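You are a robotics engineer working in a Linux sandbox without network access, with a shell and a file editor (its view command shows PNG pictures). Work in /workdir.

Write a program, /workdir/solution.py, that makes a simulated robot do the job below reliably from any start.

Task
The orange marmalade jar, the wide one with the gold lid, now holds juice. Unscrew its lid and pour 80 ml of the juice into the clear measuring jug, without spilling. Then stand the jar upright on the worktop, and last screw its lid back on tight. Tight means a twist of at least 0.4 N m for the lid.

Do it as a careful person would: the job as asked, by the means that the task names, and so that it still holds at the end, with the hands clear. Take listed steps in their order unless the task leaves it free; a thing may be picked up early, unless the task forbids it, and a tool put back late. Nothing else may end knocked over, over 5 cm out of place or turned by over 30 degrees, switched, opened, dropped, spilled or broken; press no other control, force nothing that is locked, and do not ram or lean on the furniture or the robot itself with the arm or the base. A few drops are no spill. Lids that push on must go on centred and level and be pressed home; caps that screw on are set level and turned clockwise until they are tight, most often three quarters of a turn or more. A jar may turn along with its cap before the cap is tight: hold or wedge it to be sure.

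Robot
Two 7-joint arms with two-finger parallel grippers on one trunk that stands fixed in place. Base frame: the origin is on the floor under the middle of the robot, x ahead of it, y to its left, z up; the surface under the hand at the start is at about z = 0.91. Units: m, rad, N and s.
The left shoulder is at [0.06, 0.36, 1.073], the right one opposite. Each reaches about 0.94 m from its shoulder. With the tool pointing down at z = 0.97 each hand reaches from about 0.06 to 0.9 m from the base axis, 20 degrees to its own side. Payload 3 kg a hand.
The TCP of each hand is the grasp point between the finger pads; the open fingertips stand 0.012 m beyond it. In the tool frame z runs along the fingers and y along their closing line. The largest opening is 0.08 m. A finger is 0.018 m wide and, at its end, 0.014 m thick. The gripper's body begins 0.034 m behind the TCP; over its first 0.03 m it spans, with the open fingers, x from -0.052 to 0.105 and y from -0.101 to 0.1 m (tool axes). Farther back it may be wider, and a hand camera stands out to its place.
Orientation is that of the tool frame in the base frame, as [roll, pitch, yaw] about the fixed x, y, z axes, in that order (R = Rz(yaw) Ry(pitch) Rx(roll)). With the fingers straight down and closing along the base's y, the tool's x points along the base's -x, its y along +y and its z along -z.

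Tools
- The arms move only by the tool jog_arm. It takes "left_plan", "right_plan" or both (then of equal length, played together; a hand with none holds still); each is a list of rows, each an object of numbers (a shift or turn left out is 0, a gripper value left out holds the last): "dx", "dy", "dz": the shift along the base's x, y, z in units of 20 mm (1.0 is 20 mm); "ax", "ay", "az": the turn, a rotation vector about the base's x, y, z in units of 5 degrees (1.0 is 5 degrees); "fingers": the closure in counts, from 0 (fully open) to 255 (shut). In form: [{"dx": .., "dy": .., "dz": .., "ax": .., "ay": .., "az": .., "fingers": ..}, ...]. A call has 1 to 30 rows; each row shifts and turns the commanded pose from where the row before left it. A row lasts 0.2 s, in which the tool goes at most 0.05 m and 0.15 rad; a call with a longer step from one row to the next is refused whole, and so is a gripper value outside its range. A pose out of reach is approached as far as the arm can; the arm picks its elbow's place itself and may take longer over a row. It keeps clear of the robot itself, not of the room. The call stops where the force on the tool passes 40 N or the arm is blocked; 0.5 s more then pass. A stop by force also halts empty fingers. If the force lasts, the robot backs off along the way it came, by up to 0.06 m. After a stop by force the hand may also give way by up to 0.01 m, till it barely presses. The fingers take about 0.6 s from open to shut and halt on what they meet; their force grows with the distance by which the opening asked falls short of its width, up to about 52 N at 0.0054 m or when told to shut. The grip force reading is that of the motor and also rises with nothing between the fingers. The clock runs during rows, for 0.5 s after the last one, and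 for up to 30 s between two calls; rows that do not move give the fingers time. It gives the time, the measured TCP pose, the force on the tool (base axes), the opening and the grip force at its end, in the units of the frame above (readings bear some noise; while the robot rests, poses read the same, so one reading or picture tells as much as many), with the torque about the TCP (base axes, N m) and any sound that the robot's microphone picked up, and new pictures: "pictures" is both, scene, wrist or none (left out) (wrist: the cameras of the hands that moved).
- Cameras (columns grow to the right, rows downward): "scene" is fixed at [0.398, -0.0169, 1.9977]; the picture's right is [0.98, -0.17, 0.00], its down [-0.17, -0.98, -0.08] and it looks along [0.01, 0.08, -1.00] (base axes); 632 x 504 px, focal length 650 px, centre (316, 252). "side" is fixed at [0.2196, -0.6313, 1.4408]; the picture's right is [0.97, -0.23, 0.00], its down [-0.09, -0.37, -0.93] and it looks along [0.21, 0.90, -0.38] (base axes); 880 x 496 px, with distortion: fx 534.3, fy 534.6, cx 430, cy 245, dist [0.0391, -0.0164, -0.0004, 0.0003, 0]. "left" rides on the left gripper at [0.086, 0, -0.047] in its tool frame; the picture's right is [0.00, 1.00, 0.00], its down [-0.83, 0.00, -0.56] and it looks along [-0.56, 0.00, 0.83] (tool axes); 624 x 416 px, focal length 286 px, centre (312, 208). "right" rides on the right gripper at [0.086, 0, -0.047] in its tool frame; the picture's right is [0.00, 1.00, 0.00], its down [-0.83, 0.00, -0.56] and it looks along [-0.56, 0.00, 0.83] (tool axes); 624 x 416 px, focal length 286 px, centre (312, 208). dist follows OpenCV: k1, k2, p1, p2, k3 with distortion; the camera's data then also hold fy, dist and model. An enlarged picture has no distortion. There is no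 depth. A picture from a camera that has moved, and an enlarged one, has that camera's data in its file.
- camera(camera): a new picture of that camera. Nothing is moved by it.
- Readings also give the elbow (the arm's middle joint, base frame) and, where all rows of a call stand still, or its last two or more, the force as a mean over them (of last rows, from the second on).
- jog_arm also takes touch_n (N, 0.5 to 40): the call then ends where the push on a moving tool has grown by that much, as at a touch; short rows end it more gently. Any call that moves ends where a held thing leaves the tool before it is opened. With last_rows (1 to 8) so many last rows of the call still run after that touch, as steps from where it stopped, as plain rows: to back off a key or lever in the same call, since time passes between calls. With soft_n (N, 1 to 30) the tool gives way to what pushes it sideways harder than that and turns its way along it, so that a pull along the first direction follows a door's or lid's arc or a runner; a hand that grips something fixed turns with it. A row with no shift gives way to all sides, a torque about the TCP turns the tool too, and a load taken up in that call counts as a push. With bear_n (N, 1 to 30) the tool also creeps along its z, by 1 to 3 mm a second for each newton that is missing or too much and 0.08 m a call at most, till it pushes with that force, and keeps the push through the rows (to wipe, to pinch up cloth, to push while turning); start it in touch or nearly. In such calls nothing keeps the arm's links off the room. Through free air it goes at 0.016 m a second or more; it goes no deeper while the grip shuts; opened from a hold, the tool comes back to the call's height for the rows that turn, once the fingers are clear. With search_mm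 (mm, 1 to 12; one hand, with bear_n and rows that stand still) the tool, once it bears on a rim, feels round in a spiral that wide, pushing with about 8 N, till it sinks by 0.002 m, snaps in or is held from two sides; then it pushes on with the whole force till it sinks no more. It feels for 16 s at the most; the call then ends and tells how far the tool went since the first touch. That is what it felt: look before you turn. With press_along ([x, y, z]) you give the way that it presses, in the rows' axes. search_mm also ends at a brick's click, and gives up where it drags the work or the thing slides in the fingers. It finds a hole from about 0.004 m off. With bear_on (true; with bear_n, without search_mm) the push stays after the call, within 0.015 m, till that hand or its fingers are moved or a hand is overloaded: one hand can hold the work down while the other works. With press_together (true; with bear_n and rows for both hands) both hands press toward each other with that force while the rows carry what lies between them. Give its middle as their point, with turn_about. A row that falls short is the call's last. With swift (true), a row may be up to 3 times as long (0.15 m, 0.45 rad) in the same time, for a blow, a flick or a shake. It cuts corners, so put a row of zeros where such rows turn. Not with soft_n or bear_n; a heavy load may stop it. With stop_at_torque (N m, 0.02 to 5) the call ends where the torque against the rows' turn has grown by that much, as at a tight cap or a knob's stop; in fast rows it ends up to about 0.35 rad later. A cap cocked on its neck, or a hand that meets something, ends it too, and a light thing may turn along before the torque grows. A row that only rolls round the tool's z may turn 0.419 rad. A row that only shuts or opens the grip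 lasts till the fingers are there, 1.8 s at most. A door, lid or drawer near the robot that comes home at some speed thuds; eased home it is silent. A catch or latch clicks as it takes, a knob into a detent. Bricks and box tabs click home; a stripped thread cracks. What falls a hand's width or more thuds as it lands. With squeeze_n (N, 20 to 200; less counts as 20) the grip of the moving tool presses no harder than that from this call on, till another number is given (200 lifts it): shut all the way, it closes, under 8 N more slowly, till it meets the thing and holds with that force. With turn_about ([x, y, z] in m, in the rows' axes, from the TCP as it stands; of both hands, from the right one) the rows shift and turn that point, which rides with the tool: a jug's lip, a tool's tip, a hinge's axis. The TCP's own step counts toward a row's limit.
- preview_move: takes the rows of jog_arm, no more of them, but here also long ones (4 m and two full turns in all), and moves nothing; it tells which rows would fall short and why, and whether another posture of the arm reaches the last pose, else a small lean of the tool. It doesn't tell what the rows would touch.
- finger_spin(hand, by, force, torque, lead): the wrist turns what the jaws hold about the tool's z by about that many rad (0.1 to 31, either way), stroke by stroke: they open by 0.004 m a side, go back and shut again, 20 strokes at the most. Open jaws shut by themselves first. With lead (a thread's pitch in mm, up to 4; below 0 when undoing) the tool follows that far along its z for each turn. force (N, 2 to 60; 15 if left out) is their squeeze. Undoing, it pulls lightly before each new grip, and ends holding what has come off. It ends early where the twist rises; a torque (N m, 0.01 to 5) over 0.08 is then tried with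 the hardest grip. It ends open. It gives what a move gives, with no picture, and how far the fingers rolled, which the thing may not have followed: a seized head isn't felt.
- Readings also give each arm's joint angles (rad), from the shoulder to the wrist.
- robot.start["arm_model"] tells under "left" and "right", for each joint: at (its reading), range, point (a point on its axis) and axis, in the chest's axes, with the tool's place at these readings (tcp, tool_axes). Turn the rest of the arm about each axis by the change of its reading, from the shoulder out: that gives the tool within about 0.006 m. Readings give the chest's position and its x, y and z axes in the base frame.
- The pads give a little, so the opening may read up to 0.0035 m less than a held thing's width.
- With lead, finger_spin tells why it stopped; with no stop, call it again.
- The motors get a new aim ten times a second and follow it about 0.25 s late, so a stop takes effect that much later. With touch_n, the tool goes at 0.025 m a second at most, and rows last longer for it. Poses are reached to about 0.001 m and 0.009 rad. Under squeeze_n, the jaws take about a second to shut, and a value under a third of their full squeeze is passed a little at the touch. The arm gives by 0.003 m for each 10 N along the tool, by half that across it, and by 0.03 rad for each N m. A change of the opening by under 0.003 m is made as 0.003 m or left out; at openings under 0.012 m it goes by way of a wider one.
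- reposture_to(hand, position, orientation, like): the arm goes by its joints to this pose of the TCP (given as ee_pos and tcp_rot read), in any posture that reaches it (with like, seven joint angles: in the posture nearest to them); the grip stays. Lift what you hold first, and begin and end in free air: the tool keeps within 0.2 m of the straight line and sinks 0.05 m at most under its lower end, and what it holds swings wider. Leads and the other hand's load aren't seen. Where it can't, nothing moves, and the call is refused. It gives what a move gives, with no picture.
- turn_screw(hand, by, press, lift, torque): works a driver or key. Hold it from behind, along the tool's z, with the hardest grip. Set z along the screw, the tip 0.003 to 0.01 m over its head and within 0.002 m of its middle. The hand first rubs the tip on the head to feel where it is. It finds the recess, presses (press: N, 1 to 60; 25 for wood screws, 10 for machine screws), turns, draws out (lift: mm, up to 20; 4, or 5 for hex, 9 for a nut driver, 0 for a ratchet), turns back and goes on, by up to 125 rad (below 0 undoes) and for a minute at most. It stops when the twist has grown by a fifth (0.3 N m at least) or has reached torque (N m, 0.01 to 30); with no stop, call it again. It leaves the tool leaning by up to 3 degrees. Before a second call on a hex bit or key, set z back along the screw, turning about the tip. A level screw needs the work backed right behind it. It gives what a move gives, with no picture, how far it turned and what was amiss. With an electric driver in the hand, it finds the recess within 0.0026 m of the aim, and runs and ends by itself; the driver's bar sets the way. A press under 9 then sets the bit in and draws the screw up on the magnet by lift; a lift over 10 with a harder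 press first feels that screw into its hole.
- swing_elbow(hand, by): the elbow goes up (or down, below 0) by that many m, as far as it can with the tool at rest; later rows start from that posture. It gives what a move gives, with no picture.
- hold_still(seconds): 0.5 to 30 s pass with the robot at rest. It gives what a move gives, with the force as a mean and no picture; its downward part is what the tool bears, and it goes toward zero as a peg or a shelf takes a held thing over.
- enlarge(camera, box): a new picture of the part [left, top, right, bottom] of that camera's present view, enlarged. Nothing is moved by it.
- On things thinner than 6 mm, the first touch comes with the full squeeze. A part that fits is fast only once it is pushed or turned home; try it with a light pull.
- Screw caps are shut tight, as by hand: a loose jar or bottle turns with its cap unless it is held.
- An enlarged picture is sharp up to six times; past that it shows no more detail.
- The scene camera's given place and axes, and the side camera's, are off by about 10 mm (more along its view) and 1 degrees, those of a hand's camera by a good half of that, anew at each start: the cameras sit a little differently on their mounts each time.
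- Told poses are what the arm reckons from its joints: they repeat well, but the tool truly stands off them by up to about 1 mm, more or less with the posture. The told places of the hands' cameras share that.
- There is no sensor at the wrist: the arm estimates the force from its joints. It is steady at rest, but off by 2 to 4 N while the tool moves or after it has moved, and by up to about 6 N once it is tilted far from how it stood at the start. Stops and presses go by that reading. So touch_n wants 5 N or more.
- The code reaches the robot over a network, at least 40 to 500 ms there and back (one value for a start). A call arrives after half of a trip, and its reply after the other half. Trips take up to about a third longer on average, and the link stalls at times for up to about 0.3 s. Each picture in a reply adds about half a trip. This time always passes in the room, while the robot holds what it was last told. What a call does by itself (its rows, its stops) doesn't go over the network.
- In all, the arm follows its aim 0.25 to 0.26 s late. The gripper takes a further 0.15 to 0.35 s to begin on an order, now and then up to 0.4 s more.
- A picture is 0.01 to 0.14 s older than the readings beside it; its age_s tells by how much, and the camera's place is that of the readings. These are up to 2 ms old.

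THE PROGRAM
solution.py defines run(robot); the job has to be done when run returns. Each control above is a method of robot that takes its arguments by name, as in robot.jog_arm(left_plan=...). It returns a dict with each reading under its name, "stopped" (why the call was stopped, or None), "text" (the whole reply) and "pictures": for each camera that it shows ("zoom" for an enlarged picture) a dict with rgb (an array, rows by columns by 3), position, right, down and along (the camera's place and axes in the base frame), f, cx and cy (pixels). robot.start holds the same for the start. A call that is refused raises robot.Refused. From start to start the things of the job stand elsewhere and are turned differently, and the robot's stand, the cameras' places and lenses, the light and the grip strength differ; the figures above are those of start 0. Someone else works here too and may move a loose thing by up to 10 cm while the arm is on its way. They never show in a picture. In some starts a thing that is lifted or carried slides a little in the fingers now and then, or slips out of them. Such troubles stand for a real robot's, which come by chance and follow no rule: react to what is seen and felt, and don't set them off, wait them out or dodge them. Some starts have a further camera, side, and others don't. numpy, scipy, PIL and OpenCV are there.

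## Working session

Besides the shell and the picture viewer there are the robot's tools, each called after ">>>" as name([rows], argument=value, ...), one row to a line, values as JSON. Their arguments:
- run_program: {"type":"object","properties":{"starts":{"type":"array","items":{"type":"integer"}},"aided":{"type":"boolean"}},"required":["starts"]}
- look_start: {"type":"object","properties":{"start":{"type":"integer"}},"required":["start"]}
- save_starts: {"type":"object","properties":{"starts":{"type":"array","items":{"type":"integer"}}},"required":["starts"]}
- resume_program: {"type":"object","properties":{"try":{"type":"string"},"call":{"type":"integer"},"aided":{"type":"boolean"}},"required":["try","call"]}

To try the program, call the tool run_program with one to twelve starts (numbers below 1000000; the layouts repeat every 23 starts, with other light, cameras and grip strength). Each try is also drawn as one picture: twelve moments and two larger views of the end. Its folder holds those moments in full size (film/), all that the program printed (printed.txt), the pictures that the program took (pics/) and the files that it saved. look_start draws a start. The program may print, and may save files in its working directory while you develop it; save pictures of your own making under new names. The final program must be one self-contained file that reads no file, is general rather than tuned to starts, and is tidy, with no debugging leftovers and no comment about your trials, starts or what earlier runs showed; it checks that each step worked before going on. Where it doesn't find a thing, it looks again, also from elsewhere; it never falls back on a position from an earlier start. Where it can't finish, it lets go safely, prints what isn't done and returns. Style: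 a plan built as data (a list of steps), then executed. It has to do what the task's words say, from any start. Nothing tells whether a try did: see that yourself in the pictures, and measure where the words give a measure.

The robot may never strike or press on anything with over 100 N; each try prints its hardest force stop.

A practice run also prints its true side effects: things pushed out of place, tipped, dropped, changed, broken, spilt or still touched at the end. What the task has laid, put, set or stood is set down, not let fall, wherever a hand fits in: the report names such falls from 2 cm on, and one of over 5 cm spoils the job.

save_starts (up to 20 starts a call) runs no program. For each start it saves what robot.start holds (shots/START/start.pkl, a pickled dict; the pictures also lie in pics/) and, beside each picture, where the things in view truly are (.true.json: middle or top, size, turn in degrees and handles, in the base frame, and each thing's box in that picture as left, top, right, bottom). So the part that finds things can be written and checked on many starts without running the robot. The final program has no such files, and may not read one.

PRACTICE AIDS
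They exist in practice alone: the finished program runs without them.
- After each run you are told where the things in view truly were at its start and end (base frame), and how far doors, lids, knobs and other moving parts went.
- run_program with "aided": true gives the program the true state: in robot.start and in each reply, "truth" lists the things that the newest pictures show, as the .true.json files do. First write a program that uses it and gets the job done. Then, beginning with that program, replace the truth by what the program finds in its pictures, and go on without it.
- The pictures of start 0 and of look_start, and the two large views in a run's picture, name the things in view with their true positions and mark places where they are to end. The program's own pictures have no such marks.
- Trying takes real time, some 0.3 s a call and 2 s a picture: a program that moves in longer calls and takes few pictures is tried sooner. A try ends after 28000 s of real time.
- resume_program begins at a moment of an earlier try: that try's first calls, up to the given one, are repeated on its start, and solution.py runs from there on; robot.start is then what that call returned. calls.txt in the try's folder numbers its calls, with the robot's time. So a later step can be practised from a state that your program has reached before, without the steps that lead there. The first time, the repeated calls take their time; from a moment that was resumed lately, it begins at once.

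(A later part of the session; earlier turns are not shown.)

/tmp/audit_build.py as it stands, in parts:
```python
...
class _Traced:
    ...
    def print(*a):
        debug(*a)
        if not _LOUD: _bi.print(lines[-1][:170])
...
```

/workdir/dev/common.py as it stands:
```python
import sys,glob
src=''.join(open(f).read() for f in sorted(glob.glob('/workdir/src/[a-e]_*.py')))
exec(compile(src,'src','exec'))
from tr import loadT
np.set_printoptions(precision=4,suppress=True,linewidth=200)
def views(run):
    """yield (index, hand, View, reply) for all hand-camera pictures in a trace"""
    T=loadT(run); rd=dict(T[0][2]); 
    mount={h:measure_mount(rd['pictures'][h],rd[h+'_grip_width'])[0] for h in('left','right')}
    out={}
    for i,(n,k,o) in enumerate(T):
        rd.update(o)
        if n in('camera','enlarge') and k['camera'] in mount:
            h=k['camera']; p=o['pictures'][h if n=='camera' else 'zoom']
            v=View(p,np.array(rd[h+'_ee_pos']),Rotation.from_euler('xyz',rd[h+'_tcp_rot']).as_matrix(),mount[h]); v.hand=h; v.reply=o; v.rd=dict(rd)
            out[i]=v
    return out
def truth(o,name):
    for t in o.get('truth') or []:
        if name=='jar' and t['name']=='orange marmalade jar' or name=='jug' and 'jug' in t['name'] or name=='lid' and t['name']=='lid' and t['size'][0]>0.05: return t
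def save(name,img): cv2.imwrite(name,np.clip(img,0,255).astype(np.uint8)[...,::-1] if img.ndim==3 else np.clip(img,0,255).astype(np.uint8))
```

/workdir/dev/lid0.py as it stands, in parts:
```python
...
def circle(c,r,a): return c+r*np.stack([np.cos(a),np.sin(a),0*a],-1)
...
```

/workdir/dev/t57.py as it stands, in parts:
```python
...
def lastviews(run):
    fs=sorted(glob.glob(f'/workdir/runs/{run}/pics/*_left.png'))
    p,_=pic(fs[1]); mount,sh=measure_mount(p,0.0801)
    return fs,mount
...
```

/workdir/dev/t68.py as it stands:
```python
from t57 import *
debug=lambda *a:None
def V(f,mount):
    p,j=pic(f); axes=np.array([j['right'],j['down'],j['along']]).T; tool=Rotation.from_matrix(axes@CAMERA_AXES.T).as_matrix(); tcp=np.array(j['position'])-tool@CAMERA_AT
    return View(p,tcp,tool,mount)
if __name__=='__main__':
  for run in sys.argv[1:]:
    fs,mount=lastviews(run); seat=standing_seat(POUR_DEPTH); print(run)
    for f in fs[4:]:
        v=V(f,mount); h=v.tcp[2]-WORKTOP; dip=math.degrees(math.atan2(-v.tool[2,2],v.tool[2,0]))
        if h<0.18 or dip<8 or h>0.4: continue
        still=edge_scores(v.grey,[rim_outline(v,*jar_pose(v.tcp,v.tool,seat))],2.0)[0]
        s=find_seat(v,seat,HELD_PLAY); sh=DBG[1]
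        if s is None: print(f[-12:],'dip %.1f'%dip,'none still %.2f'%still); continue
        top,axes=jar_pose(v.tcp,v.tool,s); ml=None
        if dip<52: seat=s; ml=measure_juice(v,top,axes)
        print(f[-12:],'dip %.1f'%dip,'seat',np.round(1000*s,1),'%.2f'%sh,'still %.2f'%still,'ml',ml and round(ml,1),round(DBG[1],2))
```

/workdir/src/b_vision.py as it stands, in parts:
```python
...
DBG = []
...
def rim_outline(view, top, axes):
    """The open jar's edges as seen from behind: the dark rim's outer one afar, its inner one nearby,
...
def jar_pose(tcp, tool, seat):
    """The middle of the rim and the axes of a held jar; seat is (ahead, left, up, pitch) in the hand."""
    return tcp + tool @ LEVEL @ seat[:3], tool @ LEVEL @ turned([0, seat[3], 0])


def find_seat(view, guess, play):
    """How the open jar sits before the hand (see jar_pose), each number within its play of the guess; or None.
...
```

View /tmp/a270.png

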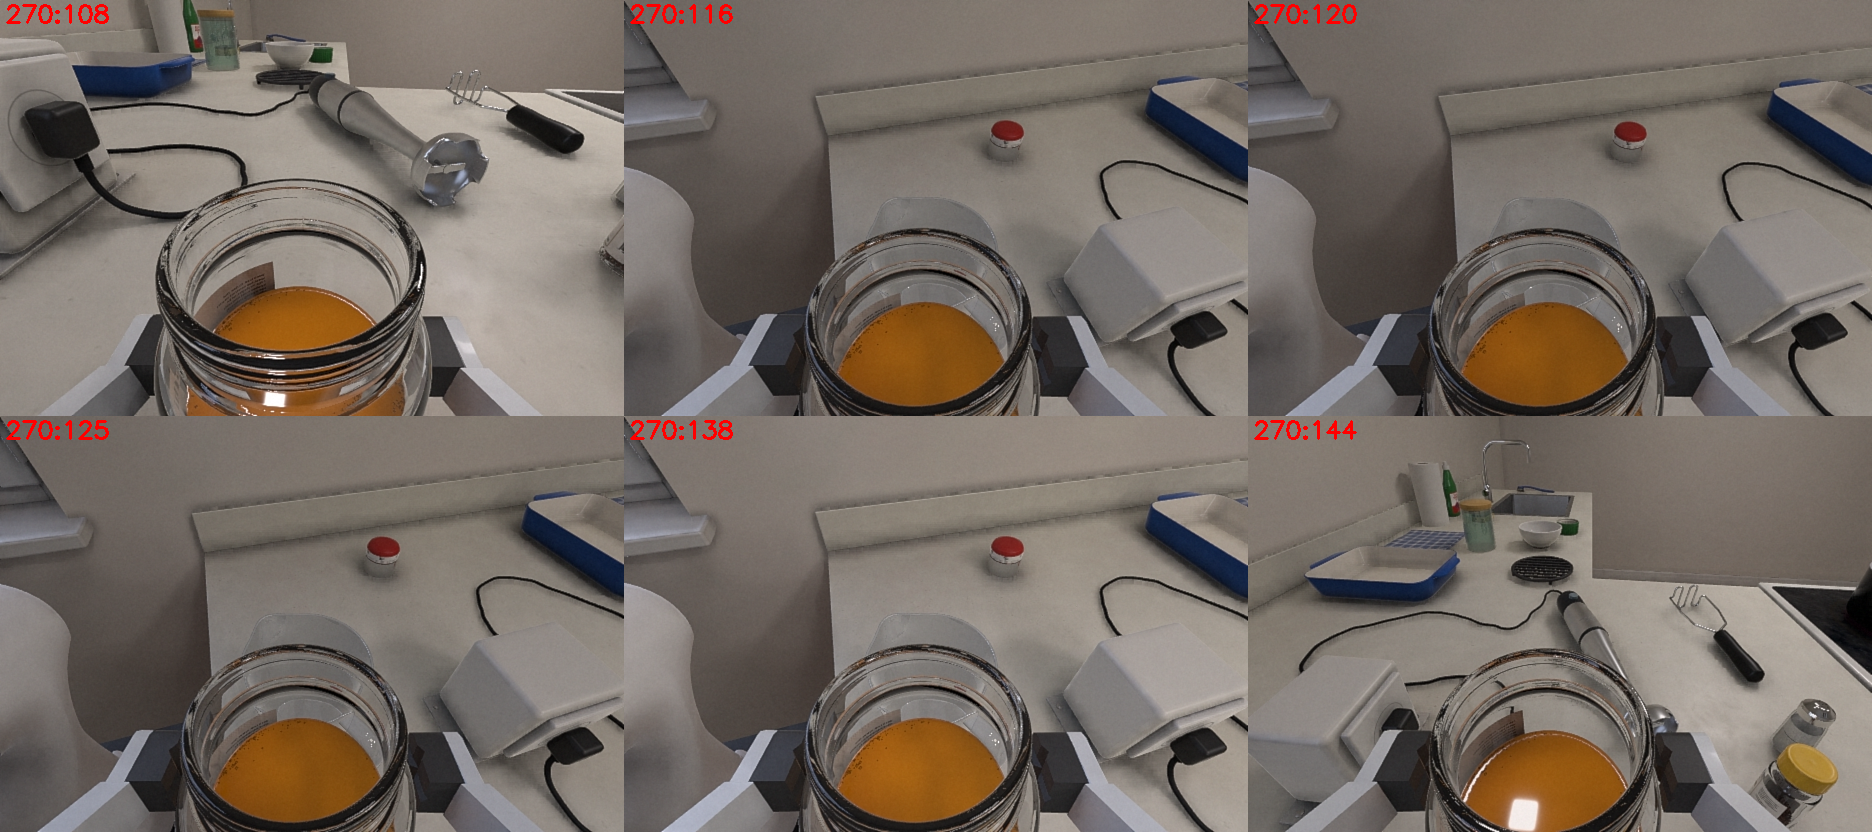

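View /tmp/a266.png

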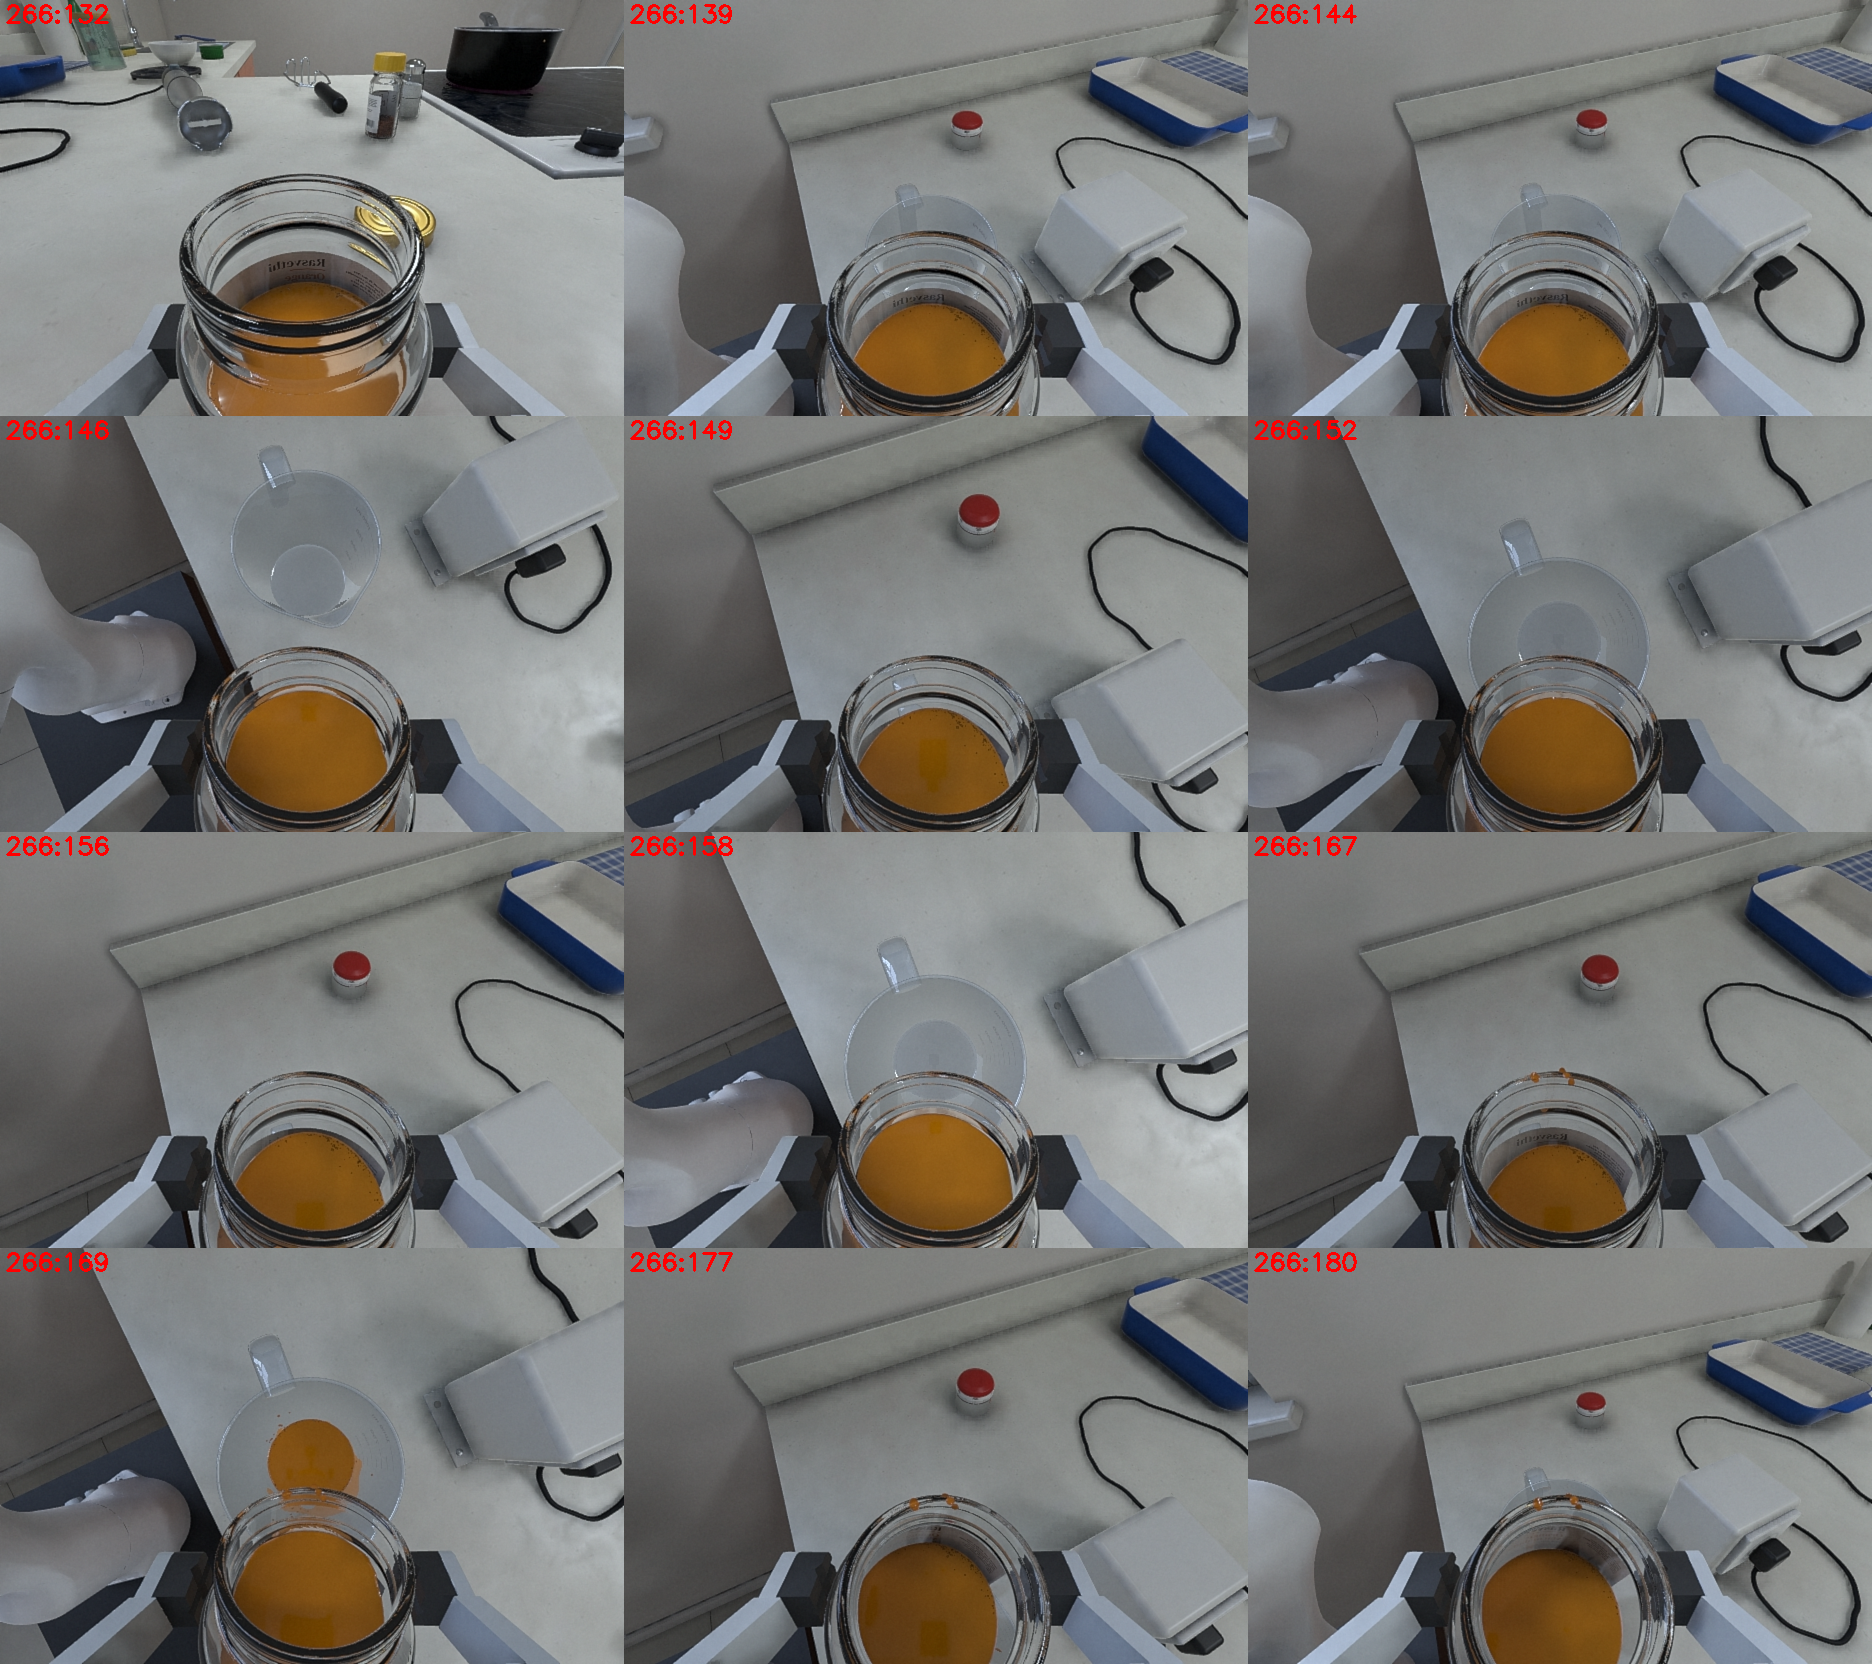

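```bash
cd /workdir/dev; cat t57.py | head -30; cat ../src/a_head.py; cat > t77.py <<'E'
from t68 import *
import time
for run,ids in (('056_start270',[108,116,144]),('056_start266',[132,139,144,146,149,152,156,158,167,169,177,180,183,193])):
    fs,mount=lastviews(run); ims=[]
    for i in ids:
        v=V(f'/workdir/runs/{run}/pics/{i:03d}_left.png',mount); dip=math.degrees(math.atan2(-v.tool[2,2],v.tool[2,0]))
        t=time.time(); best=None
        for p in (-0.3,0,0.3,0.6):
            s=find_seat(v,np.array([0.005,0,0.03,p]),(0.024,0,0.024,0.1)); sh=DBG[1]; s=DBG[0] if s is None else s
            if best is None or sh>best[1]: best=s,sh
        s,sh=best
        print(run,i,'dip %.1f'%dip,np.round(1000*s,1),'%.2f'%sh,'%.1fs'%(time.time()-t))
        im=v.rgb.astype(np.uint8).copy()
        for q in rim_outline(v,*jar_pose(v.tcp,v.tool,s))[0]: cv2.circle(im,(int(round(q[0])),int(round(q[1]))),1,(0,255,0),-1)
        ims.append(im[150:,120:500])
    while len(ims)%5: ims.append(ims[0]*0)
    save(f'/tmp/w_{run}.png',np.vstack([np.hstack(ims[i:i+5]) for i in range(0,len(ims),5)]))
E
python3 t77.py
```

```text
from common import *
import json
def pic(f):
    j=json.load(open(f[:-4]+'.json')); return dict(rgb=cv2.imread(f)[:,:,::-1].copy(),f=j['f'],cx=j['cx'],cy=j['cy']),j
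def lastviews(run):
    fs=sorted(glob.glob(f'/workdir/runs/{run}/pics/*_left.png'))
    p,_=pic(fs[1]); mount,sh=measure_mount(p,0.0801)
    return fs,mount
def check(f,mount):
    p,j=pic(f); axes=np.array([j['right'],j['down'],j['along']]).T; tool=Rotation.from_matrix(axes@CAMERA_AXES.T).as_matrix(); tcp=np.array(j['position'])-tool@CAMERA_AT
    v=View(p,tcp,tool,mount); g=above(tcp+WORK_DEPTH*tool[:,2],SHUT_HEIGHT+LOOSE_RISE/2)
    r=locate_lid(v,g); top,share=DBG[:2]; px=lid_outline(v,top)[0]; inside=np.isfinite(sample(v.grey,px[None])).mean()
    im=v.rgb.astype(np.uint8).copy(); go=np.dstack([v.gold()*255]*3).astype(np.uint8)
    for q in px: cv2.circle(im,(int(q[0]),int(q[1])),2,(255,0,0),-1)
    return share,inside,1000*(top-g),np.vstack([im,go])
if __name__=='__main__':
    fs,mount=lastviews('045_start218'); print(mount); ims=[]
    for n in (205,211,300):
        s,i,o,im=check(f'/workdir/runs/045_start218/pics/{n}_left.png',mount); print(n,s,i,o); ims.append(im)
    cv2.imwrite('/tmp/m.png',cv2.resize(np.hstack(ims)[:,:,::-1],None,fx=.7,fy=.7))
    for run in sorted(glob.glob('/workdir/runs/04[45]_*')):
        run=run.split('/')[-1]; fs,mount=lastviews(run); s,i,o,_=check(fs[-1],mount); print(run,round(s,2),round(i,2),o.round(1))
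"""Unscrew the marmalade jar, pour 80 ml into the measuring jug, stand the jar down and shut it.

The left hand holds the jar from the side and pours; the right hand works the lid from above.
Everything is found with the hand cameras, whose mounts are first measured from the finger pads.
"""
import math
import warnings

import cv2
import numpy as np
from scipy import ndimage
from scipy.optimize import least_squares
from scipy.spatial.transform import Rotation

warnings.filterwarnings('ignore', 'Gimbal lock')

WANTED_ML = 80.0
TIGHT_NM = 0.4

# Sizes of the things, in m. Heights count from the worktop.
WORKTOP = 0.91
JAR_RADIUS, JAR_HEIGHT, SHUT_HEIGHT = 0.036, 0.103, 0.106
LID_HEIGHT = 0.014
LID_RINGS = ((0.0295, -0.003), (0.0303, -0.0138), (0.027, -0.0002))   # radius, and height from the lid's top
RIM_RADIUS, RIM_BEAD = 0.0262, 0.001     # the jar's rim is a ring of glass with a round section
RIM_HEIGHT = JAR_HEIGHT - RIM_BEAD
BAND_RADIUS, BAND_DEPTH = 0.029, 0.0197  # where the glass bends out to the shoulder, under the rim
BORE = ((0.0, 0.013, 0.026, 0.097, 0.099), (0.0252, 0.0252, 0.035, 0.035, 0.033))   # depth under the rim, radius
JUICE_RADIUS = 0.033                     # the juice's edge shows a little inside the wall
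JUG_RIM, JUG_FOOT, JUG_HEIGHT, JUG_WITH_HANDLE = 0.059, 0.045, 0.145, 0.103
CLUTTER_HEIGHT = 0.125

UP = np.array([0.0, 0.0, 1.0])
LEVEL = np.array([[0.0, 0.0, 1.0], [0.0, -1.0, 0.0], [1.0, 0.0, 0.0]])   # tool axes, fingers ahead, camera on top


class Trouble(Exception):
    """A step did not work."""


# ---------------------------------------------------------------- geometry

def turned(vector):
    return Rotation.from_rotvec(vector).as_matrix()


def turn_between(first, second):
    """The rotation vector, in base axes, that takes the first axes to the second."""
    return Rotation.from_matrix(second @ np.swapaxes(first, -1, -2)).as_rotvec()


def level_tool(yaw, pitch=0.0):
    """Tool axes with the fingers along yaw, dipped by pitch, and the camera on top."""
    yaw, pitch = (np.asarray(a, float)[..., None] for a in (yaw, pitch))
    return turned(yaw * UP) @ turned(pitch * [0, 1, 0]) @ LEVEL


def down_tool(yaw, lean=0.0):
    """Tool axes with the fingers down and the camera looking towards yaw."""
    return level_tool(np.add(yaw, math.pi), math.pi / 2 - lean)


def heading(yaw):
    return np.stack([np.cos(yaw), np.sin(yaw), np.zeros_like(yaw)], -1)


def above(spot, height):
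    """The point at a height over a spot (x, y) of the worktop."""
    spot = np.asarray(spot, float)[..., :2]
    return np.concatenate([spot, np.full_like(spot[..., :1], WORKTOP + height)], -1)


def ring(radius, height=0.0, count=72):
    return radius * heading(np.arange(count) * 2 * math.pi / count) + height * UP


def length(vectors):
    return np.linalg.norm(vectors, axis=-1)


def juice_below(drop, tilt):
    """The ml in a jar at that tilt whose surface lies by drop lower than the middle of the rim."""
    step = BORE[0][-1] / 1000
    depth = (np.arange(1000) + 0.5) * step
    radius = np.interp(depth, *BORE)
    chord = np.clip((drop - depth * math.cos(tilt)) / (radius * max(math.sin(tilt), 1e-6)), -1, 1)
    return 1e6 * step * np.sum(radius ** 2 * (np.arccos(chord) - chord * np.sqrt(1 - chord ** 2)))


def tilt_that_keeps(ml):
    """The tilt at which so much juice stays in the jar, level with its lip."""
    tilts = np.radians(np.arange(100.0, 10.0, -1.0))
    return float(np.interp(ml, [juice_below(RIM_RADIUS * math.sin(tilt), tilt) for tilt in tilts], tilts))


def tilt_for_gauging(ml):
    """The tilt that brings so much juice well into view on the jar's far wall, yet not up to its shoulder."""
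    radius = max(BORE[1])
    level = BORE[0][-1] - 1e-6 * ml / (math.pi * radius ** 2)
    return math.atan(np.clip((level - 0.035) / radius, 0.1, 0.9))
056_start270 108 dip 0.0 [ 5.2 -0.3 45.1 17.8] 0.91 10.6s
056_start270 116 dip 14.1 [ 4.9 -0.2 27.2 33.8] 0.86 8.2s
056_start270 144 dip 0.1 [ 4.4 -0.2 25.2  6.8] 0.79 9.9s
056_start266 132 dip 0.1 [ 5.1  0.  45.6 15.1] 0.91 10.9s
056_start266 139 dip 14.3 [ 3.1 -0.5 24.   7.5] 0.88 8.4s
056_start266 144 dip 14.6 [ 3.1 -0.5 23.9  7.3] 0.90 8.0s
056_start266 146 dip 52.0 [ 3.5 -0.7 23.3 -8. ] 0.88 9.8s
056_start266 149 dip 32.8 [ 8.5 -0.9 17.5 83.4] 0.74 10.1s
056_start266 152 dip 53.3 [ 8.7 -1.  10.5 31.3] 0.73 9.6s
056_start266 156 dip 25.5 [ 8.4 -1.1 17.7 88. ] 0.70 10.0s
056_start266 158 dip 52.4 [ 9.  -1.   9.8 17.5] 0.72 9.9s
056_start266 167 dip 24.7 [ 8.5 -1.1 17.5 83.1] 0.70 10.8s
056_start266 169 dip 57.2 [ 2.2 -1.7 20.7  8.5] 0.68 10.3s
056_start266 177 dip 25.1 [  1.2  -0.5   6.3 -92.1] 0.58 9.9s
056_start266 180 dip 10.1 [  -1.8   -0.     4.9 -115.8] 0.57 9.8s
056_start266 183 dip 9.7 [  -1.8   -0.     4.8 -116.5] 0.60 10.4s
056_start266 193 dip -0.1 [   1.    -0.4    9.3 -376.2] 0.60 10.4s
```

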